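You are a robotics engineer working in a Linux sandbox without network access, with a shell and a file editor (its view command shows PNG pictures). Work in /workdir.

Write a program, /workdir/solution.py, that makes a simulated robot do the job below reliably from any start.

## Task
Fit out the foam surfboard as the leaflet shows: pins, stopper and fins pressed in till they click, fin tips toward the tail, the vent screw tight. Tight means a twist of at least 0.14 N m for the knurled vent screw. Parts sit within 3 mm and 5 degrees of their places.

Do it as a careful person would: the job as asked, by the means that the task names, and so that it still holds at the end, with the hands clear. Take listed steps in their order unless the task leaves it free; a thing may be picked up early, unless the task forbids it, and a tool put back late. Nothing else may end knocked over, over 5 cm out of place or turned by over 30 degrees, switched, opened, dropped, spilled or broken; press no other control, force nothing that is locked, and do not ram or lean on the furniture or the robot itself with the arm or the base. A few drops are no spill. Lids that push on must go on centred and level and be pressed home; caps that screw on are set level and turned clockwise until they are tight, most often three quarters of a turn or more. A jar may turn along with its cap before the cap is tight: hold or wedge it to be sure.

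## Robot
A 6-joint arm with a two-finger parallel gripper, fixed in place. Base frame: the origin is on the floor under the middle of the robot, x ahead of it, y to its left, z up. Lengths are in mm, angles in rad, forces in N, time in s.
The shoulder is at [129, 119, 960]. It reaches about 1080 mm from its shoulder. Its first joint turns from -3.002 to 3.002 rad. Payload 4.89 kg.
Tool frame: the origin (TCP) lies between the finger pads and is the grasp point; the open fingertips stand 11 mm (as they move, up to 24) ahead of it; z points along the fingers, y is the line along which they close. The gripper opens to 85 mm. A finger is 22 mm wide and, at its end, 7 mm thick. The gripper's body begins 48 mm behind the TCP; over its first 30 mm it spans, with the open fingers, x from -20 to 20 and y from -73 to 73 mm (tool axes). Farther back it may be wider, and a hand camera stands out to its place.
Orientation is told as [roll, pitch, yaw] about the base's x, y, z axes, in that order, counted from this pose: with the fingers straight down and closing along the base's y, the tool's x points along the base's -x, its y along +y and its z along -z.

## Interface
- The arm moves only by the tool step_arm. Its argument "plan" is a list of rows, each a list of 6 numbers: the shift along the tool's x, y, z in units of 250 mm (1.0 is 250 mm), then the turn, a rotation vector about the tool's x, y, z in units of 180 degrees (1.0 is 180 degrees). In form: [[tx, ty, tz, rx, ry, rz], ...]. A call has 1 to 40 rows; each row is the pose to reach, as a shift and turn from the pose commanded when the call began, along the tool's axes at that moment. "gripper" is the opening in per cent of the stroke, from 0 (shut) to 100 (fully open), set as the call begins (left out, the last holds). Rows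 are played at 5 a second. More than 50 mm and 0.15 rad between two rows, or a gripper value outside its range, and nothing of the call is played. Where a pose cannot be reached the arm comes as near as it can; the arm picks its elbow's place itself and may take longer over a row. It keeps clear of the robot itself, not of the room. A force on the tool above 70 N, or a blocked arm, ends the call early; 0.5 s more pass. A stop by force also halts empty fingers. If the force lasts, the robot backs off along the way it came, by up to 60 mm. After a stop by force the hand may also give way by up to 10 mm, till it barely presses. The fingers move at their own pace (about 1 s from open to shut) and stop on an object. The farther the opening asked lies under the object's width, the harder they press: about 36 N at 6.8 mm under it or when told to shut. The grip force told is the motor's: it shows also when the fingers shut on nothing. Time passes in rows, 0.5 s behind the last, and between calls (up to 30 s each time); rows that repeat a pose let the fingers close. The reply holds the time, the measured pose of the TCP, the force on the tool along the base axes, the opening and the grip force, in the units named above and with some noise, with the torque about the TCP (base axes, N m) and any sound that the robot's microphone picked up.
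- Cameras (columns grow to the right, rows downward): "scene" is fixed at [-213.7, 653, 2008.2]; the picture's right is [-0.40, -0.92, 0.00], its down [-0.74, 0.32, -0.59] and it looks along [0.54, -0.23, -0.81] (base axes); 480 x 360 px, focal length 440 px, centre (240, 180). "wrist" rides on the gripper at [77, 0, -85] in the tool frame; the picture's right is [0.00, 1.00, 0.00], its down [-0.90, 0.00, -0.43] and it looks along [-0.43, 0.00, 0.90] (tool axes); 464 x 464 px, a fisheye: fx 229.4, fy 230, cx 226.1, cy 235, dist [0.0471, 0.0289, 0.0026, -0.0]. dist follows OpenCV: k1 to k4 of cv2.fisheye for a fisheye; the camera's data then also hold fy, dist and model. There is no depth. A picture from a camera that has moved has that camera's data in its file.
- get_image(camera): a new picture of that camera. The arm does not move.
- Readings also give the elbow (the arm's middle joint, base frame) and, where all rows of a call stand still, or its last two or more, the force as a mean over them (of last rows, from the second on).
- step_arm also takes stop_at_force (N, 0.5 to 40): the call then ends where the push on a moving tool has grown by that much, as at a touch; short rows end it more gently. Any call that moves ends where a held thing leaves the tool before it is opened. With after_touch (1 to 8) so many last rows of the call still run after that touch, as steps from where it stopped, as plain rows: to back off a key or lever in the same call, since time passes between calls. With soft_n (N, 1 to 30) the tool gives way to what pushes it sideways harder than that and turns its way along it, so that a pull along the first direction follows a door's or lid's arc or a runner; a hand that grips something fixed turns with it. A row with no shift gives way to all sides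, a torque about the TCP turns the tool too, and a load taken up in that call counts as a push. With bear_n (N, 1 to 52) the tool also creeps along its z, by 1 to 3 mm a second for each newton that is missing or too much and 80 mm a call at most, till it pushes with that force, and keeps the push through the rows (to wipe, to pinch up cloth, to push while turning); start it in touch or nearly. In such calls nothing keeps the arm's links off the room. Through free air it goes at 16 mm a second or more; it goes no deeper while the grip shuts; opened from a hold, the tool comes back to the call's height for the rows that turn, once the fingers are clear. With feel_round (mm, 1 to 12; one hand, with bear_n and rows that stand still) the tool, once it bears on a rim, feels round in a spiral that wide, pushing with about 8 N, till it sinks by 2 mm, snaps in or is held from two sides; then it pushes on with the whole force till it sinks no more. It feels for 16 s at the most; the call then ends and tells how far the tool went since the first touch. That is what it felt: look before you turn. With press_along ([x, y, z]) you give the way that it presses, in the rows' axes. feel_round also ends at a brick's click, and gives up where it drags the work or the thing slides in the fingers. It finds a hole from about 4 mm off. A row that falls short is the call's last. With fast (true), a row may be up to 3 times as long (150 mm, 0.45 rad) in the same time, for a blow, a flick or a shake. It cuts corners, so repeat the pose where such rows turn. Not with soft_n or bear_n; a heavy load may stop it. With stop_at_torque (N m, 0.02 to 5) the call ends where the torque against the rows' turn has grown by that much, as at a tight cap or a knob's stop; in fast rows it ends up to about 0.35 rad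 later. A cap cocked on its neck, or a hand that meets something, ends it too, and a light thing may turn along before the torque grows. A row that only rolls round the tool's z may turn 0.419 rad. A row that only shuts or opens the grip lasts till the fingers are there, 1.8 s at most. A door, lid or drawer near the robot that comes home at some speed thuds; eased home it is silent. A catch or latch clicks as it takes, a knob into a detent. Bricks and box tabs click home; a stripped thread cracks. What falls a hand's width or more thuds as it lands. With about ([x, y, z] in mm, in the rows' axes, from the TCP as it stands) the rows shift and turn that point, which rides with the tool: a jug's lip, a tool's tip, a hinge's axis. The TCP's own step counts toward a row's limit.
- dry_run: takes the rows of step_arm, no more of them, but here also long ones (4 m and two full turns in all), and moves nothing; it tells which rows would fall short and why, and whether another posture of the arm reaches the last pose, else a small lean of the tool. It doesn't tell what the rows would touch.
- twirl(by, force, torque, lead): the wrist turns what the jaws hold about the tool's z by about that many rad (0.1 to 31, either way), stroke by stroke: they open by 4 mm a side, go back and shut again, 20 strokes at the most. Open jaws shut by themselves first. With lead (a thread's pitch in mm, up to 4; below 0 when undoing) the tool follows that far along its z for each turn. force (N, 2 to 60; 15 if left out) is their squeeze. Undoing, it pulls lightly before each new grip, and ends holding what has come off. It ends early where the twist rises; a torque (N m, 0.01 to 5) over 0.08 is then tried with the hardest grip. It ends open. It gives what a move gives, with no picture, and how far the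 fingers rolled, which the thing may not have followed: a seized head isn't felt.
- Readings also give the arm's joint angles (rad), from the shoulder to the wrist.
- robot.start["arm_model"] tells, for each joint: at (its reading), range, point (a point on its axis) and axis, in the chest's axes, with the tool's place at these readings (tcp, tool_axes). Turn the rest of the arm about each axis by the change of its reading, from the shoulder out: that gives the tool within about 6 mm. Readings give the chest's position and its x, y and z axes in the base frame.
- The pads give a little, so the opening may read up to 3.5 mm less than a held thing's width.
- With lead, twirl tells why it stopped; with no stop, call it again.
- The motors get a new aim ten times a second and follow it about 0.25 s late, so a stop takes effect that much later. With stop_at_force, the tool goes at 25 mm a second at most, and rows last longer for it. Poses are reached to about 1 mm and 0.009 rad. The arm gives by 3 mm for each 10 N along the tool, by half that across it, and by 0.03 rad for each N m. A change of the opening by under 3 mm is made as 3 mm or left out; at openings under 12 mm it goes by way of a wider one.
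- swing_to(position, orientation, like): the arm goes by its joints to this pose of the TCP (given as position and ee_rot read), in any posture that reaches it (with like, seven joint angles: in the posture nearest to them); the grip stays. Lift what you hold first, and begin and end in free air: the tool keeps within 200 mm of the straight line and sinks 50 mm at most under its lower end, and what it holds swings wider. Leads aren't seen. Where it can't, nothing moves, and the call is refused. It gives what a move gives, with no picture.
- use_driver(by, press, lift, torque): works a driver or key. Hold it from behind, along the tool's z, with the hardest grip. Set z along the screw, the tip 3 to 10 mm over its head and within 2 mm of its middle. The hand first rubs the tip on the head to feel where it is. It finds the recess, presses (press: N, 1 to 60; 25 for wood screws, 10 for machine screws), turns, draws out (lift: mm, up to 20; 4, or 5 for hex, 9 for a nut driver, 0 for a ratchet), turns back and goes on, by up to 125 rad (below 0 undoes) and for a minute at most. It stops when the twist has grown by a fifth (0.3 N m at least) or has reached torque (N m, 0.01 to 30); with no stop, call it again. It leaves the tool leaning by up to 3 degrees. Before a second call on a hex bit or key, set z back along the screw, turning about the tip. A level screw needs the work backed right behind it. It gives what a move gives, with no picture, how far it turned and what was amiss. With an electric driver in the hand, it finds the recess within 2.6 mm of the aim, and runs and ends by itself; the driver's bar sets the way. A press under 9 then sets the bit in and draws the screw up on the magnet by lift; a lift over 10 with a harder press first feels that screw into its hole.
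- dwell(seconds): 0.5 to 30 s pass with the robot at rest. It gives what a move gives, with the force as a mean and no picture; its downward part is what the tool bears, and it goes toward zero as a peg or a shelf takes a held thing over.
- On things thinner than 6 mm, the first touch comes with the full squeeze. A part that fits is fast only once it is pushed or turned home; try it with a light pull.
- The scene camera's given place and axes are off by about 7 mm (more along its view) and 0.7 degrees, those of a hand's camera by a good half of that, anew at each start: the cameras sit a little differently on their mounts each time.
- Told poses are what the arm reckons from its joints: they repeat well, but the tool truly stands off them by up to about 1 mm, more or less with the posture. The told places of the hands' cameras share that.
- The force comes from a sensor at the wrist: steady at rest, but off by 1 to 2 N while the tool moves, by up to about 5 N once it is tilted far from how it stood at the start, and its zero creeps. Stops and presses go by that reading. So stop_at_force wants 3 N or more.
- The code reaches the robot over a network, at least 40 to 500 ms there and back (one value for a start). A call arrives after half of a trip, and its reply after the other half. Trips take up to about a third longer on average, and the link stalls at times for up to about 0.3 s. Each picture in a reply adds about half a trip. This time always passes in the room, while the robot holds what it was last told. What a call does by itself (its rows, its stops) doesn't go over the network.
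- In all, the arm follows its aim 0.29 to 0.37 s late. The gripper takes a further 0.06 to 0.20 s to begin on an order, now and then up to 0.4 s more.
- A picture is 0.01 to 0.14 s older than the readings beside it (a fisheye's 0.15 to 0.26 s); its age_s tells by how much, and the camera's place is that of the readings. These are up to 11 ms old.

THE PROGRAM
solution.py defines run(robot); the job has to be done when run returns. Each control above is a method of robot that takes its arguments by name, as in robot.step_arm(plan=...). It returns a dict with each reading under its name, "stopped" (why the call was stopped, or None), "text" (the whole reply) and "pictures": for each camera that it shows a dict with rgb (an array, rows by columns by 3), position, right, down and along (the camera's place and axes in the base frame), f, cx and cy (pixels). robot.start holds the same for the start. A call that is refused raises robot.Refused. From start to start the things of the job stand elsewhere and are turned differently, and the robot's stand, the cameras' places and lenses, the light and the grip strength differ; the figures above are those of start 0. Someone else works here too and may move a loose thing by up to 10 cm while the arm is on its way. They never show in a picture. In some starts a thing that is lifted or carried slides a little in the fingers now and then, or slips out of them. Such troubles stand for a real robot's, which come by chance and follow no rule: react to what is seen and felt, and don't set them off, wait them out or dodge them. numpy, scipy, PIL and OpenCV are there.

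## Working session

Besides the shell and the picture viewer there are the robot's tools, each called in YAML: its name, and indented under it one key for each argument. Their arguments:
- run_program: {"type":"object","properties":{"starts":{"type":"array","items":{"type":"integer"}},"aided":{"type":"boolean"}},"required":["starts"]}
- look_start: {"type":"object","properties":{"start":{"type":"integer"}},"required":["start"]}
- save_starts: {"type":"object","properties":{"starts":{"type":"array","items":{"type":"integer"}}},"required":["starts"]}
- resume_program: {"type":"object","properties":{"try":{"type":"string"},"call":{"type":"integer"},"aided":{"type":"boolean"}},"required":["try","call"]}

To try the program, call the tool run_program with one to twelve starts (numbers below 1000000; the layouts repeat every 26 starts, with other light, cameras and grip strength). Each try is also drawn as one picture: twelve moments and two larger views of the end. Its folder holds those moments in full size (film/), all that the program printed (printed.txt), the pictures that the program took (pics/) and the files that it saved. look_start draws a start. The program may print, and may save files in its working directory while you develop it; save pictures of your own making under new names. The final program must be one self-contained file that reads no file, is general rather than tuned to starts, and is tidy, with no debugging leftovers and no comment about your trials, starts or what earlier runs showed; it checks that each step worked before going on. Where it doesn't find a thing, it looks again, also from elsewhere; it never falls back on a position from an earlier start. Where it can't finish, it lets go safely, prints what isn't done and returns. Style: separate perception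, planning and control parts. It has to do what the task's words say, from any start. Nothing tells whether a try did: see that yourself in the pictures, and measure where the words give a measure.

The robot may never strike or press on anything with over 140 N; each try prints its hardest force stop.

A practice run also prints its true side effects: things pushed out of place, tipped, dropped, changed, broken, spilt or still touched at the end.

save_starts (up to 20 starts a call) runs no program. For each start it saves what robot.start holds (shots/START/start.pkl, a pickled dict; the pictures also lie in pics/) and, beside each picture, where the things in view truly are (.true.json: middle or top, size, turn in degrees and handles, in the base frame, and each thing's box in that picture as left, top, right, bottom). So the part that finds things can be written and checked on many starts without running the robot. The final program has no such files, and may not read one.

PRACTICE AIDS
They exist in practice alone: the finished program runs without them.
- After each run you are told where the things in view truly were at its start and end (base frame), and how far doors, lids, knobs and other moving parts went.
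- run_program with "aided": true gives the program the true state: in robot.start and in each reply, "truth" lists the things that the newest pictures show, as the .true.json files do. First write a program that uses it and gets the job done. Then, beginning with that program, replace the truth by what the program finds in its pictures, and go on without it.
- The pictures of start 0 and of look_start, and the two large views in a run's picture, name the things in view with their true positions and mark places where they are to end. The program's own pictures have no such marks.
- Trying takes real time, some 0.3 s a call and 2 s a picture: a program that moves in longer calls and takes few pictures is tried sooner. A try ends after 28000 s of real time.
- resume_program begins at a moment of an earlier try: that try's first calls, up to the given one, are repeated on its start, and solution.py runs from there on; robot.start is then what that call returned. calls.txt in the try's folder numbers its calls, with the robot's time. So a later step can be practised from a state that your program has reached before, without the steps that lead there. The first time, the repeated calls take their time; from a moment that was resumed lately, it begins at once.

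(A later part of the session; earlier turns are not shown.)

```bash
cd /workdir && cat src/6_planning.py
```

```text
# =============================================================================
# Planning
# =============================================================================

# Where on the pads a part may be held: how far to the side, and how far from their tips.
PAD_SPOTS = [(0, 8), (0, 5), (-6, 8), (6, 8), (-6, 4), (6, 4), (-9, 9), (9, 9), (0, 3),
             (-9, 3), (9, 3), (0, 1), (-6, 1), (6, 1)]


def upright(position, yaw=0.0):
    """A tool pose with the fingers straight down."""
    return pose(position, turn(Z * yaw) @ DOWN)


def tool_yaw(tool):
    """The turn about the vertical that, with the smallest tilt after it, gives a tool's pose."""
    x, y = tool[:3, 0], tool[:3, 1]
    return math.atan2(-x[1] - y[0], y[1] - x[0])


def aimed(target, away, yaw, tilt):
    """A tool pose `away` mm from a target that it points at, tilted by a rotation vector."""
    rotation = turn(tilt) @ turn(Z * yaw) @ DOWN
    return pose(np.asarray(target) - away * rotation[:, 2], rotation)


class Linkage:
    """Where the arm's wrist stands for a pose of the tool, and whether it gets there."""

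    def __init__(self, model, chest):
        points, axes = np.array(model["point"]) + chest, np.array(model["axis"])
        tcp, side = np.array(model["tcp"]) + chest, axes[1]
        self.hub = points[0]
        self.offset = (tcp - points[0]) @ side
        self.length = (tcp - points[5]) @ axes[6]
        self.stub = (points[5] - tcp) @ axes[5]
        self.span = np.linalg.norm(np.cross(np.diff(points[[1, 3, 4]], axis=0), side), axis=1).sum()
        self.roll_limit = model["range"][-1][1]

    def wrist(self, tools):
        """The three wrist joints' centres and the last joint's angle, for an array of poses."""
        along = tools[..., :3, 2]
        last = tools[..., :3, 3] - self.length * along
        out = last - self.hub
        radius = np.maximum(np.hypot(out[..., 0], out[..., 1]), abs(self.offset) + 1)
        azimuth = np.arctan2(out[..., 1], out[..., 0]) - np.arcsin(self.offset / radius)
        side = np.stack([-np.sin(azimuth), np.cos(azimuth), np.zeros_like(azimuth)], axis=-1)
        back = unit(np.cross(side, along))
        middle = last + self.stub * back
        across = tools[..., :3, 0]
        roll = np.arctan2((np.cross(back, across) * along).sum(axis=-1), (back * across).sum(axis=-1))
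        return np.stack([last, middle, middle - self.offset * side], axis=-2), roll

    def stretch(self, tools):
        """How far the two long links must reach."""
        return np.linalg.norm(self.wrist(tools)[0][..., 2, :] - self.hub, axis=-1)

    def reaches(self, tools):
        stretch, (joints, roll) = self.stretch(tools), self.wrist(tools)
        side = unit(joints[..., 1, :] - joints[..., 2, :])
        locked = np.abs((side * tools[..., :3, 2]).sum(axis=-1)) > 0.96     # two wrist axes in line
        return (stretch < self.span - 3) & (stretch > 200) & (np.abs(roll) < self.roll_limit - 0.08) & ~locked

    def azimuth(self, tool):
        x, y, _ = tool[:3, 3] - self.hub
        return math.atan2(y, x)

    def swung(self, tool, angle):
        """The pose after a turn of the first joint alone."""
        return pose(self.hub, turn(Z * angle)) @ shifted(tool, -self.hub)

    def drawn_in(self, tool):
        """The pose, moved toward the robot as far as is needed to reach it."""
        inward = unit((self.hub - tool[:3, 3]) * (1, 1, 0))
        while self.stretch(tool) > self.span - 6 and np.hypot(*(self.hub - tool[:3, 3])[:2]) > 300:
            tool = shifted(tool, 3 * inward)
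        return tool

    def line(self, start, end, step, turn_step=0.13):
        """Poses on a straight way, turning the way round that the last joint allows."""
        tilts = [turn_vector(swing(-Z, tool[:3, 2])) for tool in (start, end)]
        yaws = [tool_yaw(start), tool_yaw(end)]
        rolls = self.wrist(np.array([start, end]))[1]
        spin = wrap(yaws[1] - yaws[0] + rolls[1] - rolls[0]) - (rolls[1] - rolls[0])
        angle = abs(spin) + np.linalg.norm(tilts[1] - tilts[0])
        count = max(1, math.ceil(distance(start, end) / step), math.ceil(angle / turn_step))
        return [pose((1 - share) * start[:3, 3] + share * end[:3, 3],
                     turn((1 - share) * tilts[0] + share * tilts[1]) @ turn(Z * (yaws[0] + share * spin)) @ DOWN)
                for share in np.arange(1, count + 1) / count]


@dataclass
class Grasp:
    """A way to take hold of a part."""
    start: np.ndarray   # the part's pose
    hold: np.ndarray    # the tool's pose in the part's frame
    width: float
    cost: float = 0.0
    loose: bool = False
    scrapes: bool = False   # the fingertips must close along the surface that the part lies on
    run_in: float = 0.0     # over this length the hand comes in along its fingers, not from above

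    @property
    def tool(self):
        return self.start @ self.hold

    @property
    def opening(self):
        return opening_for(self.width) if self.width else 0.0


@dataclass
class Move:
    """A grasp, and the pose to leave the part in."""
    manner: str         # "fit", "stick" (loosely into a hole), "lay" (on the deck), "drag" or "slide"
    grasp: Grasp
    goal: np.ndarray


def opening_for(width):
    return float(np.clip(width + 13, 32, FULL_OPENING))


def grasps_of(part):
    """Every grasp with the jaws closing about level, the plainest first."""
    kind, frame = part.kind, part.pose
    if kind.form == "plug" and abs(frame[2, 2]) < 0.999:
        level = unit(np.cross(Z, frame[:3, 2]))
        frame = pose(frame[:3, 3], np.column_stack([np.cross(level, frame[:3, 2]), level, frame[:3, 2]]))
    rolls = (0, -0.1, 0.1, -0.2, 0.2) if kind.form == "box" and part.stands else (0,)
    angles = list(itertools.product(np.arange(-7, 8) * 0.17, rolls))
    tilts = Rotation.from_euler("YX", angles).as_matrix()
    grasps = []
    for start, grip, sign in itertools.product(kind.alike(frame), kind.grips, (1, -1)):
        axis, up = sign * unit(np.array(grip.axis, float)), start[2, :3]
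        mirrored = sign < 0 and kind.symmetry > 1 and not axis[2]
        steep = abs(axis @ up) > {"plug": 0.05, "box": 0.5, "fin": 0.8}[kind.form]
        if mirrored or steep or np.dot(grip.point, up) < -7.5:
            continue
        down = -Y * math.copysign(1, up[1]) if grip.thin else unit(axis * (axis @ up) - up)
        for (pitch, roll), rotation in zip(angles, np.column_stack([np.cross(axis, down), axis, down]) @ tilts):
            for rank, (side, depth) in enumerate(PAD_SPOTS):
                if grip.thin and (pitch or side):
                    continue
                hold = pose(grip.point + rotation @ (side, 0, depth - fingertip(grip.width)), rotation)
                cost = grip.cost + pitch ** 2 + 3 * abs(roll) + rank / 20 + abs(tool_yaw(start @ hold)) / 8
                grasps.append(Grasp(start, hold, grip.width, cost, grip.loose, scrapes=grip.thin and depth < 5))
    return sorted(grasps, key=lambda grasp: grasp.cost)


def touches_of(part):
    """Ways to set the tips of the shut fingers on top of a flat part, the plainest first."""
    spots = {"plug": [], "fin": [(-9, 0, 33), (-22, 0, 55), (0, 0, 10)],
             "box": [(x, y, 4) for x in (0, -50, 50) for y in (0, -9, 9)]}[part.kind.form]
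    tilts = [0 * X] + [turn(Z * k * math.pi / 4) @ X * angle for angle in (0.3, 0.6) for k in range(8)]
    touches = []
    for rank, spot in enumerate(spots):
        above = place(part.pose, np.array(spot)) + Z * 100
        top = above - Z * min(solid.entry(above, -Z) for solid in part.solids)
        for tilt, yaw in itertools.product(tilts, np.arange(-4, 5) * math.pi / 6):
            slant = np.linalg.norm(tilt)
            tool = aimed(top + Z * (5 + 13 * slant), fingertip(0), yaw, tilt)
            touches.append(Grasp(part.pose, inverse(part.pose) @ tool, 0, rank / 5 + slant + abs(yaw) / 8))
    return sorted(touches, key=lambda touch: touch.cost)


class Planner:
    """Knows what stands where, and finds grasps and routes that keep clear of it."""

    ROOMY = 20.0
    RISES = (0, 10, 22, 36, 52, 70, 95, 125)

    def __init__(self, linkage):
        self.linkage, self.parts = linkage, []
        self.bench, self.floors, self.unseen = None, [], []

    def learn_bench(self):
        """Infer the bench, the tray and the rack from the parts that stand on them."""
        self.bench = min(part.bottom for part in self.parts)
        self.floors = [block((-900, -900, self.bench - 99), (900, 900, self.bench))]
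        for form, rim in (("plug", (20, 20, 0)), ("fin", (8, 18, 0))):
            group = [part for part in self.parts if part.kind.form == form]
            feet = np.vstack([place(part.pose, part.kind.corners[np.abs(part.kind.corners[:, 2]) < 1])
                              for part in group])
            top = np.median([part.position[2] for part in group]) - 0.5
            self.floors.append(block((*(feet.min(axis=0) - rim)[:2], self.bench - 9),
                                     (*(feet.max(axis=0) + rim)[:2], top)))
            for part in group:
                part.home = part.pose
        for side in (-1, 1):
            # The bench beyond the parts has not been looked at; behind the tray the leaflet leans back.
            tray = [part.position[0] for part in self.parts if part.kind.form == "plug" and part.position[1] * side > 0]
            front = max(tray) + 72 if tray else 350
            self.unseen.append(Solid([(x, side * y, self.bench + z) for y in (215, 900)
                                      for z in (0, 280) for x in (front + 0.35 * z, 900)]))

    def solids(self, skip=None):
        """Everything that can hide a part."""
        return [BOARD] + [solid for part in self.parts if part is not skip and not part.held for solid in part.solids]

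    def obstacles(self, skip=None, wary=0.0):
        """Solids, each with the room that is to be left round it; `wary` is that round the unseen."""
        loose = [(solid, 0.0 if lean(part.pose) < 0.05 and abs(part.position[2]) < 2 else 1.5)
                 for part in self.parts if part is not skip and not part.held for solid in part.solids]
        return loose + [(solid, 0.0) for solid in [BOARD] + self.floors] + [(solid, wary) for solid in self.unseen]

    def room(self, balls, radii, obstacles):
        """The smallest gap between each set of balls and the obstacles, up to ROOMY."""
        gaps = np.full(len(balls), self.ROOMY)
        reach = radii[:, None] + self.ROOMY
        lows, highs = balls - reach, balls + reach
        lowest, highest = lows.min(axis=1), highs.max(axis=1)
        for solid, margin in obstacles:
            low, high = solid.bounds
            sets = np.flatnonzero(((highest > low) & (lowest < high)).all(axis=1))
            which, ball = np.nonzero(((highs[sets] > low) & (lows[sets] < high)).all(axis=2))
            np.minimum.at(gaps, sets[which], solid.gap(balls[sets[which], ball]) - radii[ball] - margin)
        return gaps

    def hand_room(self, tools, opening, obstacles, load=None):
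        """The room round the hand, the wrist and a load (given in the tool's frame)."""
        tools = np.array(tools)
        points, radii = hand_balls(round(opening))
        if load is not None:
            points = np.vstack([points, place(load.pose, load.kind.skin)])
        balls = points @ tools[:, :3, :3].transpose(0, 2, 1) + tools[:, None, :3, 3]
        radii = np.r_[radii, np.zeros(len(points) - len(radii)), 62, 62, 62]
        return self.room(np.hstack([balls, self.linkage.wrist(tools)[0]]), radii, obstacles)

    def part_room(self, kind, poses, obstacles):
        return self.room(np.array([place(frame, kind.skin) for frame in poses]), np.zeros(len(kind.skin)), obstacles)

    def accessible(self, tools, opening, obstacles, margin=0.8, run_in=0):
        """The indices of those tool poses that can be come down to from above.

        The last `run_in` mm of the way are along the fingers.
        """
        tools = np.array(tools)
        for first in range(0, len(tools), 48):
            batch = np.arange(first, min(first + 48, len(tools)))
            batch = batch[self.linkage.reaches(tools[batch])]
            for rise in self.RISES:
                if len(batch):
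                    back = min(rise, run_in)
                    raised = [shifted(tool, Z * (rise - back) - tool[:3, 2] * back) for tool in tools[batch]]
                    batch = batch[self.hand_room(raised, opening, obstacles) > margin + min(rise / 5, 2)]
            yield from batch

    def route(self, start, goal, opening, load=None):
        """Waypoints up, across and down again; None if there is no way.

        The way is no higher than it must be, and a load goes round what it would have to be lifted far over.
        """
        obstacles = self.obstacles(wary=-12)

        def room(first, second):
            return self.hand_room([first] + self.linkage.line(first, second, 10), opening, obstacles, load).min()

        snug = min(3, *self.hand_room([start, goal], opening, obstacles, load)) - 1.5
        lowest = max(start[2, 3], goal[2, 3])
        options = [(rise, None) for rise in np.arange(0, 340 - min(lowest, 250), 8)]
        if load is not None:
            options += [(rise, turn(Z * k * math.pi / 4) @ X * 250) for rise in range(0, 40, 8) for k in range(8)]
        for rise, detour in sorted(options, key=lambda option: option[0] + 40 * (option[1] is not None)):
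            way = [self.linkage.drawn_in(shifted(tool, Z * (lowest + rise - tool[2, 3]))) for tool in (start, goal)]
            if detour is not None:
                way.insert(1, shifted(way[1], detour))
                if not self.linkage.reaches(way[1]):
                    continue
            if (all(room(*leg) > 10 for leg in zip(way, way[1:]))
                    and min(room(start, way[0]), room(way[-1], goal)) > snug):
                return way + [goal]
        return None

    def way_out(self, tool, opening, obstacles):
        """Two poses by which to draw the open hand away from a part, and the room along them."""
        back = -tool[:3, 2]
        level = unit(back * (1, 1, 0.2))
        obstacles = [(solid, 0.0) for solid, _ in obstacles]
        ways = []
        for first, second in ((12 * Z, Z), (12 * back, back), (12 * back, Z), (8 * back, Z), (4 * back, Z),
                              (12 * level, level)):
            bend = self.linkage.drawn_in(shifted(tool, first))
            end = self.linkage.drawn_in(shifted(bend, second * 45))
            tools = self.linkage.line(tool, bend, 4) + self.linkage.line(bend, end, 5)
            ways.append(([bend, end], self.hand_room(tools, opening, obstacles).min()))
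        return max(ways, key=lambda way: min(way[1], 1.5))

    def vantage(self, eye, opening):
        """An upright pose of the tool with the camera at `eye`, or as near to it as there is room for."""
        shifts = sorted(lattice((-60, 0, 0), (0, 0, 285), 15).reshape(-1, 3), key=np.linalg.norm)
        tools = np.array([self.linkage.drawn_in(upright(eye + shift - DOWN @ CAMERA)) for shift in shifts])
        usable = self.linkage.reaches(tools) & (self.hand_room(tools, opening, self.obstacles()) > 12)
        return tools[usable.argmax() if usable.any() else -1]

    # ---- choosing what to do with a part ------------------------------------

    def liftable(self, part, obstacles, margin=2):
        lifted = [shifted(part.pose, Z * rise) for rise in np.arange(part.draught + 4, 110, 10)]
        return self.part_room(part.kind, lifted, obstacles).min() > margin

    def open_grasps(self, part, grasps, run_in=0):
        """Those of the grasps that the hand has room for, width by width."""
        obstacles = self.obstacles(skip=part) + [(solid, 0.0) for solid in part.solids]
        others = [(solid, 0.0) for solid in self.solids(skip=part)[1:]]
        grasps = [grasp for grasp in grasps
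                  if not grasp.scrapes or self.hand_room([shifted(grasp.tool, -Z * 6)], grasp.width, others) > 1]
        for width in dict.fromkeys(grasp.width for grasp in grasps):
            same = [grasp for grasp in grasps if grasp.width == width]
            tools = [grasp.tool for grasp in same]
            for index in self.accessible(tools, same[0].opening, obstacles, run_in=run_in):
                yield replace(same[index], run_in=run_in)

    def fitting_move(self, part, seat):
        """Take an upright part from straight above, if it can be lifted and put in like that."""
        kind, obstacles = part.kind, self.obstacles(skip=part)
        if not part.stands or not self.liftable(part, obstacles):
            return None
        holds = [pose((grip.point[0], 0, kind.tips + fingertip(kind.width)), DOWN)
                 for grip in kind.grips if grip.cost < 0.3 and not grip.loose]
        grasps = [Grasp(start, hold, kind.width) for start in kind.alike(part.pose) for hold in holds
                  if kind.form == "fin" or abs(tool_yaw(start @ hold)) < 2.2]
        grasps.sort(key=lambda grasp: abs(tool_yaw(grasp.tool)) + abs(grasp.hold[0, 3]) / 100)
        for grasp in self.open_grasps(part, grasps):
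            goals = sorted(kind.alike(seat.pose), key=lambda goal: abs(tool_yaw(goal @ grasp.hold)))
            tools = [shifted(goal @ grasp.hold, Z * 6) for goal in goals]
            for index in self.accessible(tools, grasp.opening, obstacles):
                return Move("fit", grasp, goals[index])
        return None

    def roomy_shifts(self, part, support, beside):
        """Shifts, shortest first, after which a part is still well on its support and can be lifted.

        It should then be open to a plain grasp too, but a part that lies under something need only come out.
        """
        kind, top = part.kind, support.bounds[1][2]
        flat = Part(kind, settled(kind, part.pose, top))
        bare = [(solid, 0.0) for solid in [support] + flat.solids]
        plain = next((grasp for grasp in grasps_of(flat)
                      if self.hand_room([grasp.tool], grasp.opening, bare) > 0.8), None)
        core = place(flat.pose, 0.7 * kind.corners) * (1, 1, 0) + Z * (top - 2)
        rearmost = min(DECK[0][0] + 5, core[:, 0].min() - 1)
        shifts = sorted(lattice((-140, -140, 0), (140, 140, 0), 10).reshape(-1, 3), key=np.linalg.norm)[1:]
        shifts = [shift for shift in shifts
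                  if support.gap(core + shift).max() < 0 and min(core[:, 0] + shift[0]) > rearmost]

        def freeing(shifts, count):
            free = (shift for shift in shifts if self.liftable(Part(kind, shifted(part.pose, shift)), beside, 6))
            return list(itertools.islice(free, count))

        roomy = []
        if plain is not None:
            tools = [shifted(plain.tool, shift) for shift in shifts]
            roomy = freeing((shifts[index] for index in self.accessible(tools, plain.opening, beside, 5)), 100)
        return roomy if self.liftable(part, beside) else roomy + freeing(shifts, 30)

    def shifting_move(self, part):
        """Move a part that is hemmed in to where the hand has room: in the fingers, or else under their tips."""
        kind, obstacles = part.kind, self.obstacles(skip=part)
        support = BOARD if part.middle[2] > -20 else self.floors[0]
        if (part.stands and kind is not BOX) or part.bottom < support.bounds[1][2] - 6:
            return None     # it stands in an opening, and would be a lever there
        beside = [(solid, margin) for solid, margin in obstacles if solid is not support]
        snug = min(3, self.part_room(kind, [part.pose], beside)[0] - 1)
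        ways = [[shift * share + 2 * Z for share in np.linspace(0, 1, 14)]
                for shift in self.roomy_shifts(part, support, beside)]
        rooms = np.array([self.part_room(kind, [shifted(part.pose, step) for step in way], beside).min()
                          for way in ways])
        order = np.argsort(-np.minimum(rooms, snug), kind="stable")
        # Under the fingertips a part can give way to what it brushes against.
        for manner, grasps, run_ins, least in (("drag", grasps_of(part), (0, 52), snug),
                                               ("slide", touches_of(part), (0,), -9)):
            grasps = [grasp for run_in in run_ins
                      for grasp in itertools.islice(self.open_grasps(part, grasps, run_in), 16)]
            for way, grasp in itertools.product([ways[index] for index in order if rooms[index] > least], grasps):
                tools = np.array([shifted(grasp.tool, step) for step in way])
                if (self.linkage.reaches(tools).all() and self.hand_room(tools, grasp.width, obstacles).min() > 1
                        and list(self.accessible(tools[-1:], grasp.opening, obstacles))):
                    return Move(manner, grasp, shifted(grasp.start, way[-1] - way[0]))
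        return None

    def turning_move(self, part, manner, goals, height=0.0):
        """Take a part with the hand leaning one way, and let it go at a goal leaning the other."""
        obstacles, grasps = self.obstacles(skip=part), grasps_of(part)
        if not goals or not grasps or not self.liftable(part, obstacles):
            return None
        ends = np.array([shifted(goal, Z * height) for goal in goals])
        steepest = 1.6 if part.kind.form == "fin" else 1.27     # how far the tool may lean from the vertical

        def slants(grasp):
            return np.arccos(np.clip(-ends[:, 2, :3] @ grasp.hold[:3, 2], -1, 1))

        grasps = [grasp for grasp in grasps
                  if slants(grasp).min() < steepest and not (grasp.loose and manner == "stick")]
        grasps.sort(key=lambda grasp: grasp.cost + slants(grasp).min() ** 2)
        for grasp in self.open_grasps(part, grasps):
            tools, slant = ends @ grasp.hold, slants(grasp)
            order = np.argsort(slant ** 2 + np.abs(self.linkage.wrist(tools)[1]) / 8)
            order = order[slant[order] < steepest]
            for index in order[list(itertools.islice(self.accessible(tools[order], grasp.opening, obstacles), 3))]:
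                left = [(solid, 0.0) for solid in Part(part.kind, ends[index]).solids]
                if self.way_out(tools[index], grasp.opening, obstacles + left)[1] > 0.5:
                    return Move(manner, grasp, goals[index])
        return None

    def sticking_move(self, part, seat):
        """Stand a fallen plug or fin loosely in a hole that takes it: best in its own seat."""
        kind = part.kind
        if kind is BOX:
            return None
        holes = [seat.pose, part.home]
        if kind is VENT:
            holes = [part.home, pose((*LEASH_RING, 0))]     # the thread bars its own hole
        elif kind.form == "fin":
            holes[1:1] = [pose((*spot, FLANGE), turn(Z * yaw)) for yaw in (0, math.pi) for spot in POCKETS.values()]
        others = [other.pose for other in self.parts if other is not part and other.kind is not BOX]
        holes = [hole for hole in holes if hole is not None and all(distance(hole, other) > 12 for other in others)]
        moves = (self.turning_move(part, "stick", kind.alike(hole), kind.depth - 9) for hole in holes)
        return next(filter(None, moves), None)

    def lay_goals(self, part, tilt, fall):
        """Poses at a given tilt over clear spots of the deck, other than the one that the part is in."""
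        kind, goals = part.kind, []
        for spot, sign, step in itertools.product(FLAT_SPOTS, (1, -1), range(12)):
            rotation = turn(Z * step * math.pi / 6) @ turn(sign * tilt)
            middle = rotation @ Z * kind.height / 2
            goals.append(pose((*(spot - middle[:2]), fall - (kind.corners @ rotation[2]).min()), rotation))
        others = [(solid, 0.0) for solid in self.solids(skip=part)[1:]]
        rooms = self.part_room(kind, [shifted(goal, -Z * fall) for goal in goals], others)
        return [goal for goal, room in zip(goals, rooms)
                if room > 15 and (distance(goal, part.pose) > 25 or goal[:3, 2] @ part.pose[:3, 2] < 0.95)]

    def could_stick(self, part, frame, seat):
        """Whether a part could be stood in a hole if it lay at the given pose."""
        laid, ahead = replace(part, pose=frame), copy(self)
        ahead.parts = [laid if other is part else other for other in self.parts]
        return ahead.sticking_move(laid, seat) is not None

    def laying_move(self, part, seat):
        """Put a part down on the deck, as near to upright as it can be turned."""
        for rank, (tilt, fall) in enumerate(part.kind.lays):
            goals = self.lay_goals(part, tilt, fall)
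            for _ in range(12):
                move = self.turning_move(part, "lay", goals)
                if move is None:
                    break
                if part.kind is BOX or rank > 0 or self.could_stick(part, move.goal, seat):
                    return move
                goals = [goal for goal in goals if goal is not move.goal]
        return None

    def next_move(self, part, seat):
        """What to do with a part to bring it nearer to its seat; None if nothing can be done."""
        if part.stands:
            return (self.fitting_move(part, seat) or self.shifting_move(part)
                    or self.sticking_move(part, seat) or self.laying_move(part, seat))
        return self.sticking_move(part, seat) or self.laying_move(part, seat) or self.shifting_move(part)
```

```bash
cd /workdir && cat src/7_control.py
```

```text
# =============================================================================
# Control
# =============================================================================

GIVE = 0.3      # how far the arm yields to a push along the tool, in mm per N
TIGHT = 0.3     # the twist for the vent screw in N m: twice the least that counts as tight


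class Mishap(Exception):
    """A step went wrong in a way that another attempt may mend."""


class Lost(Mishap):
    """A part is not where it was thought to be."""


class Arm:
    """The robot's calls, with poses given in a frame of the caller's choice."""

    def __init__(self, robot):
        self.robot = robot
        self.frame = np.eye(4)
        self.camera = Camera(robot.start["pictures"]["wrist"])
        self.linkage = Linkage(robot.start["arm_model"], np.array(robot.start["chest position"]))
        self.reply = robot.start
        self.sounds = ""

    def change_frame(self, frame):
        """Work from now on in a frame that is given in the present one."""
        self.frame = self.frame @ frame
        self.linkage.hub = place(inverse(frame), self.linkage.hub)

    @property
    def tool(self):
        rotation = Rotation.from_euler("xyz", self.reply["ee_rot"]).as_matrix() @ DOWN
        return inverse(self.frame) @ pose(self.reply["position"], rotation)

    @property
    def opening(self):
        return float(np.clip(self.reply["gripper_width"], 0, FULL_OPENING))

    @property
    def force(self):
        return np.array(self.reply["wrist_force"]) @ self.frame[:3, :3]

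    def note(self, reply):
        """Take in a call's reply. Gives why the call stopped, or None."""
        self.reply = reply
        self.sounds += " ".join(line for line in reply["text"].splitlines() if "heard" in line)
        stopped = reply["stopped"]
        if stopped and "left the tool" in stopped:
            raise Lost("the part slipped out of the fingers")
        return stopped

    def play(self, steps, opening=None, **options):
        """One call through poses that are given in the tool's frame."""
        plan = [[*(step[:3, 3] / 250).tolist(), *(turn_vector(step[:3, :3]) / math.pi).tolist()]
                for step in steps]
        if opening is not None:
            options["gripper"] = float(np.clip(100 * opening / FULL_OPENING, 0, 100))
        return self.note(self.robot.step_arm(plan=plan, **options))

    def follow(self, tools, opening=None, **options):
        for first in range(0, len(tools), 24):
            stopped = self.play([inverse(self.tool) @ tool for tool in tools[first:first + 24]], opening, **options)
            if stopped:
                return stopped
        return None

    def go(self, tool, step=40.0, opening=None):
        """Move through free air."""
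        stopped = self.follow(self.linkage.line(self.tool, tool, step), opening)
        if stopped or distance(self.tool, tool) > 15:
            raise Mishap(f"the arm was stopped on its way ({stopped})")

    def creep(self, tool, limit):
        """Move slowly till the push grows by `limit`. Gives whether it did."""
        return self.follow(self.linkage.line(self.tool, tool, 4, 0.04), stop_at_force=limit) is not None

    def bear(self, force, rows, **options):
        """Push straight down with a given force."""
        self.play([np.eye(4)] * rows, bear_n=force, press_along=(-self.tool[2, :3]).tolist(), **options)

    def ease(self, force):
        """Take back the give of the arm after a push, so that it bears no more."""
        self.play([pose(self.tool[2, :3] * GIVE * force)])

    def grip(self, opening):
        self.play([np.eye(4)], opening)

    def twirl(self, **options):
        return self.note(self.robot.twirl(**options))

    def look(self):
        """A picture, taken once the arm has come to rest."""
        self.note(self.robot.dwell(seconds=0.5))
        picture = self.robot.get_image(camera="wrist")["pictures"]["wrist"]
        return View(self.camera, picture, self.frame, self.tool, self.opening)


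class Hand:
    """Moves about the work, and takes, carries and fits one part at a time."""

    OFFSETS = sorted(lattice((-3, -3, 0), (3, 3, 0), 1.5).reshape(-1, 3), key=np.linalg.norm)

    def __init__(self, arm, planner):
        self.arm, self.planner = arm, planner
        self.part = None    # the part in the fingers
        self.load = None    # the same, with its pose in the tool's frame
        self.skews = []     # how far to the side the camera has seen held parts that were centred

    def travel(self, goal, opening=None):
        """Go to a pose by a route that keeps clear."""
        arm = self.arm
        route = self.planner.route(arm.tool, goal, max(opening or 0, arm.opening), self.load)
        if route is None:
            raise Mishap("there is no clear route")
        for leg, waypoint in enumerate(route):
            wanted = opening if leg == 1 else None
            there = distance(arm.tool, waypoint) < 1.5 and np.abs(arm.tool - waypoint)[:3, :3].max() < 0.02
            if wanted is not None or not there:
                arm.go(waypoint, 40 if self.load is None else 25, wanted)

    def peek(self, eye):
        """A view from about the given place."""
        self.travel(self.planner.vantage(eye, self.arm.opening))
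        return self.arm.look()

    # ---- taking and leaving ---------------------------------------------------

    def take(self, part, grasp, views):
        """Close the fingers on a part, after a last look at it."""
        arm, kind, others = self.arm, part.kind, self.planner.solids(skip=part)
        part.pose, tool = grasp.start, grasp.tool
        back = -tool[:3, 2] if grasp.run_in else Z
        tips = place(tool, Z * fingertip(grasp.opening))[2] - 11 * math.hypot(*tool[:2, 2])
        away = grasp.run_in or 14 + np.clip(part.exposed[:, 2].max() - tips, 0, 70)
        self.travel(arm.linkage.drawn_in(shifted(tool, back * away)), grasp.opening)
        last = arm.look()
        if fit_part(part, [last], slack_of(kind, 1, 1e-3, 0.01), others, (3, 2)).quality < 0.4:
            raise Lost(f"the {kind.name} was moved")
        part.pose = fit_part(part, views + [last], slack_of(kind, 2, 1e-3, 0.02), others, (3, 2, 2)).pose
        tool = part.pose @ grasp.hold
        if not arm.creep(shifted(tool, back * 8), 6):
            arm.creep(tool, 6)
        if distance(arm.tool, tool) > 3.5:
            raise Lost(f"the fingers met something beside the {kind.name}")
        if grasp.scrapes:
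            arm.creep(shifted(arm.tool, -Z * 8), 3)
            arm.go(shifted(arm.tool, Z * 2))
        offset = inverse(arm.tool) @ tool
        arm.grip(0)
        if not (10 if grasp.loose else grasp.width - 5) < arm.opening < grasp.width + 8:
            raise Lost(f"the fingers did not close on the {kind.name}")
        in_pads = pose(offset[:3, 3] * (1, 0, 1), turn(turn_vector(offset[:3, :3]) * Y))
        in_pads[1, 3] = np.median(self.skews or [0])
        self.part, self.load = part, Part(kind, in_pads @ inverse(grasp.hold), held=True)
        part.held = True

    @property
    def held_pose(self):
        return self.arm.tool @ self.load.pose

    def tool_for(self, frame):
        """The tool's pose that puts the held part at a given pose."""
        return frame @ inverse(self.load.pose)

    def pads(self):
        """A frame between the pads, with y along their closing and z as near to up as can be."""
        tool = self.arm.tool
        side = tool[:3, 1]
        ahead = unit(np.cross(side, Z))
        middle = place(tool, Z * (fingertip(self.arm.opening) - 8))
        return pose(middle, np.column_stack([ahead, side, np.cross(ahead, side)]))

    def check_hold(self):
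        """Look at the held part, and take account of any slide in the fingers."""
        view, kind = self.arm.look(), self.load.kind
        held = Part(kind, self.held_pose, held=True)
        firm = fit_part(held, [view], (0.3, 0.5, 0.5, 0.005, 0.005, 0.005), axes=self.pads())
        loose = fit_part(held, [view], (0.5, 0.5, 4.0, 0.02, 0.05, 0.01), axes=self.pads())
        slid = np.abs(place(loose.pose, kind.corners) - place(firm.pose, kind.corners)).max() > 1.5
        fit = loose if slid and loose.quality > firm.quality - 0.03 else firm
        if fit.quality > 0.45:
            self.load.pose = inverse(view.tool) @ fit.pose
            if kind.form != "fin":
                self.skews.append(place(self.load.pose, Z * kind.height / 2)[1])
        return fit.quality

    def leave_at(self, frame):
        """From now on the held part counts as standing at a pose."""
        if self.load is not None:
            self.part.pose, self.part.held = frame, False
        self.part = self.load = None

    def let_go(self):
        """Open the fingers and draw them clear."""
        arm = self.arm
        if self.load is not None:
            self.leave_at(self.held_pose)
        arm.grip(opening_for(arm.opening))
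        for tool in self.planner.way_out(arm.tool, arm.opening, self.planner.obstacles())[0]:
            if arm.creep(tool, 12):
                raise Mishap("the fingers are caught")

    def make_safe(self):
        """Set down whatever is still held, and draw back."""
        arm = self.arm
        with suppress(Lost):
            if self.load is not None and arm.opening > 3:
                arm.creep(shifted(arm.tool, -Z * (self.held_pose[2, 3] - self.planner.bench)), 4)
        with suppress(Mishap):
            self.let_go()

    def slide(self, part, touch, goal):
        """Press on a flat part with the tips of the shut fingers, and draw it along."""
        arm, shift = self.arm, goal[:3, 3] - part.position
        self.travel(arm.linkage.drawn_in(shifted(touch.tool, Z * 40)), opening=0)
        arm.go(shifted(touch.tool, Z * 8))
        if not arm.creep(shifted(touch.tool, -Z * 14), 4):
            raise Lost(f"the fingers did not meet the {part.kind.name}")
        down = (-arm.tool[2, :3]).tolist()
        arm.follow(arm.linkage.line(arm.tool, shifted(arm.tool, shift), 6), bear_n=6, press_along=down)
        part.pose = goal
        arm.go(shifted(arm.tool, Z * 30))

    # ---- moving a held part -------------------------------------------------

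    def drag(self, goal):
        self.arm.go(shifted(self.arm.tool, Z * 2))
        if self.arm.creep(self.tool_for(shifted(goal, Z * 2)), 8):
            raise Mishap(f"the {self.load.kind.name} is caught")
        self.arm.creep(self.tool_for(shifted(goal, -Z)), 4)

    def carry(self, goal):
        """Lift the held part out of its place and bring it to a pose."""
        if self.arm.creep(shifted(self.arm.tool, Z * (self.part.draught + 6)), 15):
            raise Mishap(f"the {self.load.kind.name} is caught")
        self.travel(self.tool_for(goal))

    def lay(self, goal):
        self.carry(shifted(goal, Z * 12))
        self.arm.creep(self.tool_for(goal), 4)

    def stick(self, hole):
        self.carry(shifted(hole, Z * (self.load.kind.depth + 14)))
        if self.check_hold() < 0.25:
            raise Lost(f"the {self.load.kind.name} has turned in the fingers")
        self.enter(hole)

    def bring(self, seat):
        """Carry the held part to its seat and start it into the opening."""
        kind = self.load.kind
        if kind.form == "fin":
            self.carry(shifted(seat, Z * (kind.depth + 22)))
            self.stand_fin(seat)
            return
        self.carry(shifted(seat, (12, 0, kind.depth + 16)))
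        self.check_hold()
        if kind is VENT:
            self.touch_down(seat)
            self.arm.bear(4, 5)
        else:
            self.enter(seat)

    def depth_in(self, hole):
        """How deep the held part's lower end is in an opening; `hole` is its pose when fully in."""
        return hole[2, 3] + self.load.kind.depth - self.held_pose[2, 3]

    def touch_down(self, hole, offset=0 * Y):
        """Lower the held part toward an opening till it is well in or meets something."""
        arm = self.arm
        mouth = self.tool_for(shifted(hole, offset + Z * self.load.kind.depth))
        arm.go(shifted(mouth, Z * 12), 10)
        if not arm.creep(shifted(mouth, Z * 4), 4):
            arm.creep(shifted(mouth, -Z * 9), 4)
        return self.depth_in(hole)

    def enter(self, hole):
        """Get the held part into an opening, feeling for it if need be."""
        arm, kind = self.arm, self.load.kind
        for offset in self.OFFSETS[:5 if kind.form == "plug" else 21]:
            if self.touch_down(hole, offset) > 5:
                return
            arm.bear(8, 6, **({"feel_round": 5} if kind.form == "plug" else {}))
            arm.ease(8)
            if self.depth_in(hole) > 4:
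                return
            arm.go(shifted(arm.tool, Z * 8))
            self.check_hold()
        raise Mishap(f"the {kind.name} does not go in")

    def stand_fin(self, seat):
        """Set a fin's tab on its slot. The camera sees it only edge on, so a slide is told by touch."""
        depth = self.touch_down(seat)
        if depth < -2:
            # It hangs lower than it was taken, and then it also droops toward its heavy tail.
            pads = pose(self.pads()[:3, 3])
            slide = pose(Z * (depth + 1.3), turn(self.held_pose[:3, 1] * -0.035))
            self.load.pose = inverse(self.arm.tool) @ pads @ slide @ inverse(pads) @ self.held_pose
            self.touch_down(seat)

    # ---- making a held part fast --------------------------------------------

    def fasten(self, seat):
        """Take a part that has been started into its seat the rest of the way."""
        kind = self.load.kind
        if kind is BOX:
            self.lower()
        elif kind is VENT:
            self.screw(seat)
        elif kind.form == "fin" and self.depth_in(seat) < 4:
            self.work_in(seat)
        else:
            self.press(seat)
        self.leave_at(seat)

    def lower(self):
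        """Let a box down into its pocket till the fingertips nearly meet the deck."""
        arm = self.arm
        arm.creep(shifted(arm.tool, Z * (1 + fingertip(arm.opening) - arm.tool[2, 3])), 6)

    def clicks(self, force):
        self.arm.sounds = ""
        self.arm.bear(force, 13)
        self.arm.ease(force)
        return "snap" in self.arm.sounds or "click" in self.arm.sounds

    def withstands_pull(self):
        self.arm.ease(16)
        pull = -self.arm.force[2]
        self.arm.ease(-8)
        return pull > 5

    def press(self, seat):
        """Push a part that stands in its seat down till it clicks."""
        if self.clicks(24) or self.clicks(32):
            return
        if self.depth_in(seat) < self.load.kind.depth - 3 or not self.withstands_pull():
            raise Mishap(f"the {self.load.kind.name} did not click")

    def work_in(self, seat):
        """Press a fin whose tab rests on the mouth of its slot, trying to either side if it will not sink."""
        for aside in (1.3, -1.3, 2.6, -2.6, None):
            before = self.depth_in(seat)
            if self.clicks(24):
                return
            if self.depth_in(seat) - before > 3 or aside is None:
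                raise Mishap(f"the {self.load.kind.name} went in aslant")
            self.arm.go(shifted(self.arm.tool, Z * 8))
            self.touch_down(seat, aside * Y)

    def screw(self, seat):
        """Turn the vent screw in till it is tight."""
        self.leave_at(seat)
        for _ in range(5):
            stopped = self.arm.twirl(by=12, force=15, torque=TIGHT, lead=1.75)
            if "torque asked" in self.arm.reply["text"]:
                return
            if stopped:
                break
        raise Mishap("the vent screw does not come tight")
```

```bash
cd /workdir && cat src/8_job.py; cat tmp/ed.py; cat dev/log.py dev/t1.py dev/res.py
```

```text
# =============================================================================
# The job
# =============================================================================

class Unfinished(Exception):
    """The job cannot be carried on."""


class Scout:
    """Takes the camera to where things can be seen, and keeps the planner's picture of them true."""

    STRETCHES = [(60, -310), (60, 310), (60, 0), (330, 0), (60, 540), (60, -540), (330, 330)]

    def __init__(self, hand, kinds):
        self.hand, self.arm, self.planner = hand, hand.arm, hand.planner
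        self.kinds = kinds  # one entry for each part that the job needs
        self.lost = None    # the part that went missing last

    def view_from(self, tool):
        """A view from a given pose. A long way there goes round the robot, since a straight one may meet its body."""
        arm, linkage = self.arm, self.arm.linkage
        angle = wrap(linkage.azimuth(tool) - linkage.azimuth(arm.tool))
        legs = math.ceil(abs(angle) / 0.65)
        for _ in range(legs - 1):
            arm.go(linkage.swung(arm.tool, angle / legs))
        arm.go(linkage.drawn_in(tool))
        return arm.look()

    # ---- finding the board --------------------------------------------------

    def lookouts(self):
        """Views from on high along arcs round the robot, beginning on the side where the arm stands."""
        linkage = self.arm.linkage
        for radius, azimuths in ((520, (linkage.azimuth(self.arm.tool), 0, 0.6, -0.6)),
                                 (640, (-0.9, -0.3, 0.3, 0.9)), (520, (1.3, 0.6, 0, -0.6, -1.3))):
            for azimuth in azimuths:
                yield self.view_from(linkage.swung(upright(linkage.hub + (radius, 0, 170)), azimuth))

    def find_board(self):
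        arm = self.arm
        for view in self.lookouts():
            board = spot_board(view, np.arange(view.eye[2] - 620, view.eye[2] - 160, 12.0))
            if board is None:
                continue
            over = board @ upright((90, 0, 210))
            arm.go(shifted(arm.tool, Z * max(0, over[2, 3] - arm.tool[2, 3])))
            board = spot_board(self.view_from(over), board[2, 3] + np.arange(-48, 49, 8.0))
            if board is not None and self.measure_board(board):
                return
        raise Unfinished("the board was not found")

    def measure_board(self, guess):
        """Look at the deck from several sides, and take up the board's frame if it fits."""
        arm = self.arm
        arm.change_frame(guess)
        views = [self.view_from(aimed(*stand)) for stand in (
            ((150, 0, 0), 130, 0, (0, 0, 0)),
            ((150, 110, 0), 70, 0, (0, 0, 0)),
            ((60, 30, 0), 110, 1.5, (0.3, 0, 0)),
            ((70, 0, 0), 110, 0, (0, -0.45, 0)),
            ((50, -20, 0), 70, 0, (0, 0, 0)),
            ((60, -30, 0), 110, -1.5, (-0.3, 0, 0)),
            ((150, -100, 0), 70, 0, (0, 0, 0)),
            ((110, 0, 0), 120, 0, (0, 0.35, 0)))]
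        fit = calibrate(views)
        arm.go(arm.linkage.drawn_in(upright((60, 0, 200))))
        if fit is None:
            arm.change_frame(inverse(arm.frame))
            return False
        arm.camera.white = deck_white(views)
        arm.camera.mount = fit[1]
        arm.change_frame(fit[0])
        return True

    # ---- finding the parts --------------------------------------------------

    def scan(self, x, y):
        """Four views of the stretch of bench or deck round a spot."""
        views = [self.hand.peek(np.array([x + dx, y + dy, 285.0]))
                 for dx, dy in ((0, -80), (0, 80), (-130, 80), (-130, -80))]
        low, high = np.array([x - 190, y - 170, -100]), (x + 150, y + 170, 60)
        return ColourVolume(views, low, high, 4, self.planner.solids(), self.planner.floors)

    def missing(self):
        return Counter(self.kinds) - Counter(part.kind for part in self.planner.parts)

    def survey(self):
        """Find all the parts; they are laid out upright on both sides of the board."""
        parts = self.planner.parts
        volumes = [self.scan(*spot) for spot in self.STRETCHES[:2]]
        for kind, count in self.missing().items():
            parts += find_parts(volumes, kind, kind.rests[:1], parts, count)[:count]
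        self.search()
        self.planner.learn_bench()

    def forget(self, part):
        self.planner.parts.remove(part)
        self.lost = part

    def search(self):
        """Look for missing parts, however they lie: first where the last was lost, then farther off."""
        parts = self.planner.parts
        near = np.maximum(self.lost.position[:2], (60, -np.inf)) if self.lost else (60, 280)
        for spot in [near] + sorted(self.STRETCHES, key=lambda spot: math.dist(spot, near)):
            if not self.missing():
                return
            volume = self.scan(*spot)
            for kind, count in self.missing().items():
                rests = kind.rests if self.lost else kind.rests[:1]
                for part in find_parts([volume], kind, rests, parts, count)[:count + 2]:
                    if self.missing()[kind]:
                        part.home = self.lost.home if self.lost else None
                        parts.append(part)
                        try:
                            self.examine(part)
                        except Lost:
                            parts.remove(part)
        if self.missing():
            raise Unfinished("not found: " + ", ".join(kind.name for kind in self.missing()))

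    def close_views(self, part):
        """Two views of a part, one from each side."""
        aside = 95 if part.kind.form == "fin" else 70
        eyes = [part.middle + (-45, side * aside, 165) for side in (-1, 1)]
        return [self.hand.peek(eye) for eye in sorted(eyes, key=lambda eye: math.dist(eye, self.arm.tool[:3, 3]))]

    def examine(self, part):
        """Measure a part's pose afresh. Gives the views that show it."""
        views = self.close_views(part)
        others = self.planner.solids(skip=part)
        fit = fit_resting(part, views, others)
        if not fit.good or fit.quality < 0.8 and not plausible(Part(part.kind, fit.pose), others, self.planner.floors):
            raise Lost(f"the {part.kind.name} is not where it was")
        part.pose = fit.pose
        return views

    def sits_right(self, part):
        """Whether the pictures show a part in the pose that it was put in."""
        slack = np.array([0.3, 0.3, 3, 1, 1, 1]) * slack_of(part.kind, 1, 0.01, 0.01)
        fit = fit_part(part, self.close_views(part), slack, self.planner.solids(skip=part))
        off = np.abs(place(fit.pose, part.kind.corners) - place(part.pose, part.kind.corners)).max()
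        return fit.quality > 0.45 and off < (4 if part.kind is PIN else 2.8)


class Fitter:
    """Carries out the leaflet's steps in their order, and checks each of them."""

    def __init__(self, robot):
        self.seats = leaflet()
        arm = Arm(robot)
        self.planner = Planner(arm.linkage)
        self.hand = Hand(arm, self.planner)
        self.scout = Scout(self.hand, [seat.kind for seat in self.seats])

    def choose(self, seat):
        """The part to use next: one that has strayed comes first, one that is hemmed in last."""
        def rank(part):
            laid_out = part.stands and part.position[2] < -20
            hemmed_in = laid_out and self.planner.fitting_move(part, seat) is None
            return laid_out, hemmed_in, distance(part.pose, seat.pose)

        fitted = [other.part for other in self.seats]
        spare = sorted((part for part in self.planner.parts if part.kind is seat.kind and part not in fitted), key=rank)
        return next((part for part in spare[:-1] if self.planner.next_move(part, seat)), spare[-1])

    def advance(self, seat, part):
        """Bring a part one move nearer to being fast in its seat."""
        hand, kind = self.hand, part.kind
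        views = self.scout.examine(part)
        move = self.planner.next_move(part, seat)
        if move is None:
            raise Unfinished(f"the {kind.name} lies where the fingers cannot take it")
        if move.manner == "slide":
            hand.slide(part, move.grasp, move.goal)
            return
        hand.take(part, move.grasp, views)
        if move.manner == "drag":
            hand.drag(move.goal)
        elif move.manner == "lay":
            hand.lay(move.goal)
        elif move.manner == "stick":
            hand.stick(move.goal)
        else:
            if kind is BOX or not seat.holds(part):
                hand.bring(move.goal)
            hand.fasten(move.goal)
        hand.let_go()
        if move.manner == "lay":
            part.pose = settled(kind, part.pose, 0)
        elif move.manner == "fit":
            if not self.scout.sits_right(part):
                raise Mishap(f"the {kind.name} does not sit right")
            seat.part = part

    def fill(self, seat):
        """Fit a part to a seat, starting afresh from what is seen after each mishap."""
        for _ in range(14):
            part = None
            try:
                self.scout.search()
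                part = self.choose(seat)
                self.advance(seat, part)
            except Mishap as mishap:
                print(f"{seat.name}: {mishap}")
                self.hand.make_safe()
                if isinstance(mishap, Lost) and part is not None:
                    self.scout.forget(part)
            if seat.part is not None:
                return
        raise Unfinished(f"the {seat.name} could not be fitted")

    def work(self):
        self.scout.find_board()
        self.scout.survey()
        for seat in self.seats:
            self.fill(seat)
        self.hand.peek(np.array([0, 0, 320.0]))


def run(robot):
    fitter = Fitter(robot)
    try:
        fitter.work()
    except (Unfinished, Mishap, robot.Refused) as trouble:
        print(f"Stopped: {trouble}")
        if fitter.hand.load is not None:
            with suppress(robot.Refused):
                fitter.hand.make_safe()
    left = [seat.name for seat in fitter.seats if seat.part is None]
    print("Not done: " + ", ".join(left) if left else "The board is fitted out.")
def sub(f,a,b):
    f='/workdir/src/'+{'g':'1_geometry','m':'2_models','v':'3_views','b':'4_board','q':'5_parts','p':'6_planning','c':'7_control','j':'8_job'}[f]+'.py' if len(f)==1 else f
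    s=open(f).read(); assert s.count(a)==1,(f,a,s.count(a)); open(f,'w').write(s.replace(a,b))

# ---- dev harness ----
import pickle, sys, time, traceback
LOG=[]; _f=open('log.txt','w')
def L(*a): print(*a,file=_f,flush=True)
_look=Arm.look
def look(self):
    v=_look(self); r=self.robot
    caller=' < '.join(f.name for f in traceback.extract_stack()[-2:-6:-1])
    LOG.append(dict(n=len(LOG),tag=caller,frame=self.frame.copy(),tool=v.tool,opening=v.opening,mount=self.camera.mount.copy(),white=self.camera.white.copy(),truth=TRUTH[0],clock=self.reply['clock']))
    L('look',len(LOG)-1,caller); return v
Arm.look=look
TRUTH=[None]
class Spy:
    def __init__(s,r): s.r=r; s.start=r.start; s.Refused=r.Refused; s.n=0
    def __getattr__(s,name):
        def call(**k):
            rep=getattr(s.r,name)(**k); s.n+=1
            if 'truth' in rep: TRUTH[0]=rep['truth']
            if name not in('get_image',) and not (name=='dwell' and 'heard' not in rep['text']):
                keys=('clock','position','ee_rot','wrist_force','torque','gripper_width','grasp_force','joint','elbow','chest','stops so far')
                ex=' | '.join(l for l in rep['text'].split('\n') if not l.startswith(keys))
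                A=ARM[0]; p=place(inverse(A.frame),np.array(rep.get('position',(0,0,0)))) if A else 0
                L(' #%d'%s.n,name,len(k.get('plan',[])),{a:(round(b,1) if isinstance(b,float) else b) for a,b in k.items() if a not in('plan','press_along')} or '','t',rep.get('clock'),'p',np.round(p,1),'F',rep.get('wrist_force'),'T',rep.get('torque'),'w',rep.get('gripper_width'),ex.replace("the commanded pose now lies on the row's line, as far along as the tool got",'')[:400])
            return rep
        return call
ARM=[None]
_ai=Arm.__init__
def _init(self,robot): _ai(self,robot); ARM[0]=self
Arm.__init__=_init
def dump(): pickle.dump(LOG,open('views.pkl','wb'))

KIND={'fin box':(BOX,-4),'push pin':(PIN,-3.5),'knurled vent screw':(VENT,1),'leash stopper':(STOPPER,0),'side fin':(SIDE_FIN,42.5),'centre fin':(CENTRE_FIN,47.5)}
def true_of(part):
    out=[]
    for x in TRUTH[0] or []:
        if x['name'] in KIND and KIND[x['name']][0] is part.kind:
            k,dz=KIND[x['name']]; T=inverse(ARM[0].frame)@pose(x['centre'],turn(Z*math.radians(x['yaw']+90)))@pose((10.5 if k.form=='fin' else 0,0,-dz))
            out.append((distance(T,part.pose),(T[:3,3]-part.position).round(1).tolist(),x['tilt']))
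    return min(out)[1:] if out else None
def delta(a,b):
    d=inverse(a)@b; return '%s %s'%(d[:3,3].round(1).tolist(),np.degrees(turn_vector(d[:3,:3])).round(1).tolist())
def wrapm(cls,name,after=None,before=None):
    f=getattr(cls,name)
    def g(self,*a,**k):
        if before: L('>',name,before(self,*a))
        try: r=f(self,*a,**k)
        except Exception as e: L('!!',name,repr(e)); raise
        if after: L('=',name,after(self,*a))
        return r
    setattr(cls,name,g)
FITS=[]; REST=[None]
_fp=fit_part
def fit_part(part,*a,**k):
    r=_fp(part,*a,**k); FITS.append((replace(part),r)); del FITS[:-3]; return r
_fr=fit_resting
def fit_resting(*a,**k):
    REST[0]=_fr(*a,**k); return REST[0]
def ps(p): return '%s %s h%.1f lean%.1f true-est %s'%(p.kind.name,p.position.round(1).tolist(),math.degrees(heading(p.pose)),math.degrees(lean(p.pose)),true_of(p))
def tl(T): return '%s yaw%.0f'%(np.degrees(turn_vector(swing(-Z,T[:3,2]))[:2]).round().tolist(),math.degrees(tool_yaw(T)))
wrapm(Fitter,'fill',before=lambda s,seat:seat.name)
wrapm(Scout,'examine',after=lambda s,p:'q%.2f '%REST[0].quality+ps(p))
wrapm(Hand,'take',after=lambda s,p,m,v:ps(p))
_nm=Planner.next_move
def next_move(s,p,seat):
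    t=time.time(); m=_nm(s,p,seat)
    if m: L('> move %s tilt %s -> %s at %s w%.0f %s %.0fs'%(m.manner,tl(m.grasp.tool),tl(m.goal@m.grasp.hold),m.goal[:3,3].round().tolist(),m.grasp.width,'loose'*m.grasp.loose+' run_in'*(m.grasp.run_in>0),time.time()-t))
    else: pickle.dump(([(q.kind.name,q.pose,q.home) for q in s.parts],s.parts.index(p),seat.name,s.linkage.__dict__,s.bench,[f.corners for f in s.floors],[f.corners for f in s.unseen]),open('none_%d.pkl'%len(LOG),'wb'))
    return m
Planner.next_move=next_move
def _h(s):
    (h,f),(_,l)=FITS[-2:]; return 'firm q%.2f %s | loose q%.2f %s | true-prior %s'%(f.quality,delta(h.pose,f.pose),l.quality,delta(h.pose,l.pose),true_of(h))
wrapm(Hand,'check_hold',after=_h)
wrapm(Hand,'touch_down',after=lambda s,g,o=0*Y:'%s depth %.1f true %s'%(np.round(o,1).tolist(),s.depth_in(g),true_of(Part(s.load.kind,s.held_pose))))
wrapm(Scout,'scan',before=lambda s,x,y:'%.0f %.0f %s'%(x,y,[k.name for k in s.missing()]))
wrapm(Scout,'sits_right',after=lambda s,p:'q%.2f %s true %s'%(FITS[-1][1].quality,delta(p.pose,FITS[-1][1].pose),true_of(p)))
_run=run
def run(robot):
    try: _run(Spy(robot))
    finally: dump()

# resume before the centre fin (development only); cfg: RUN, GX
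class Start:
    def __init__(s,r):
        s.r=r; s.Refused=r.Refused
        s.start=dict(pickle.load(open('/workdir/shots/0/start.pkl','rb')))
        s.start.update({k:v for k,v in r.dwell(seconds=0.5).items() if k!='pictures'})
        s.start['pictures']=r.get_image(camera='wrist')['pictures']
    def __getattr__(s,n): return getattr(s.r,n)
def work(self):
    m=pickle.load(open('/workdir/runs/%s/views.pkl'%RUN,'rb'))[40]; A=self.hand.arm; P=self.planner
    A.change_frame(m['frame']); A.camera.mount=m['mount']; A.camera.white=m['white']
    P.parts+=[Part(PIN,pose((u,w,-62))) for u in (-50,0,50) for w in (-265,-325)]+[Part(VENT,pose((105,-265,-62))),Part(STOPPER,pose((105,-325,-62)))]
    P.parts+=[Part(SIDE_FIN,pose((140,w,-67))) for w in (260,320)]+[Part(CENTRE_FIN,pose((140,380,-67)))]+[Part(BOX,pose((0,300+50*i,-74))) for i in range(3)]
    P.learn_bench()
    for s in self.seats[:13]:
        s.part=next(p for p in P.parts if p.kind is s.kind and p.position[2]<-20); s.part.pose=s.pose
    if GX is not None:
        for k in (SIDE_FIN,CENTRE_FIN): object.__setattr__(k,'grips',(replace(k.grips[0],point=(GX,0,48)),)+k.grips[1:])
    self.fill(self.seats[13])
Fitter.work=work
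_sf=Hand.stand_fin
def stand_fin(self,seat):
    self.arm.look(); print('held true-prior',true_of(Part(self.load.kind,self.held_pose))); _sf(self,seat)
if PEEK: Hand.stand_fin=stand_fin
_run2=run
def run(robot): _run2(Start(robot))
```

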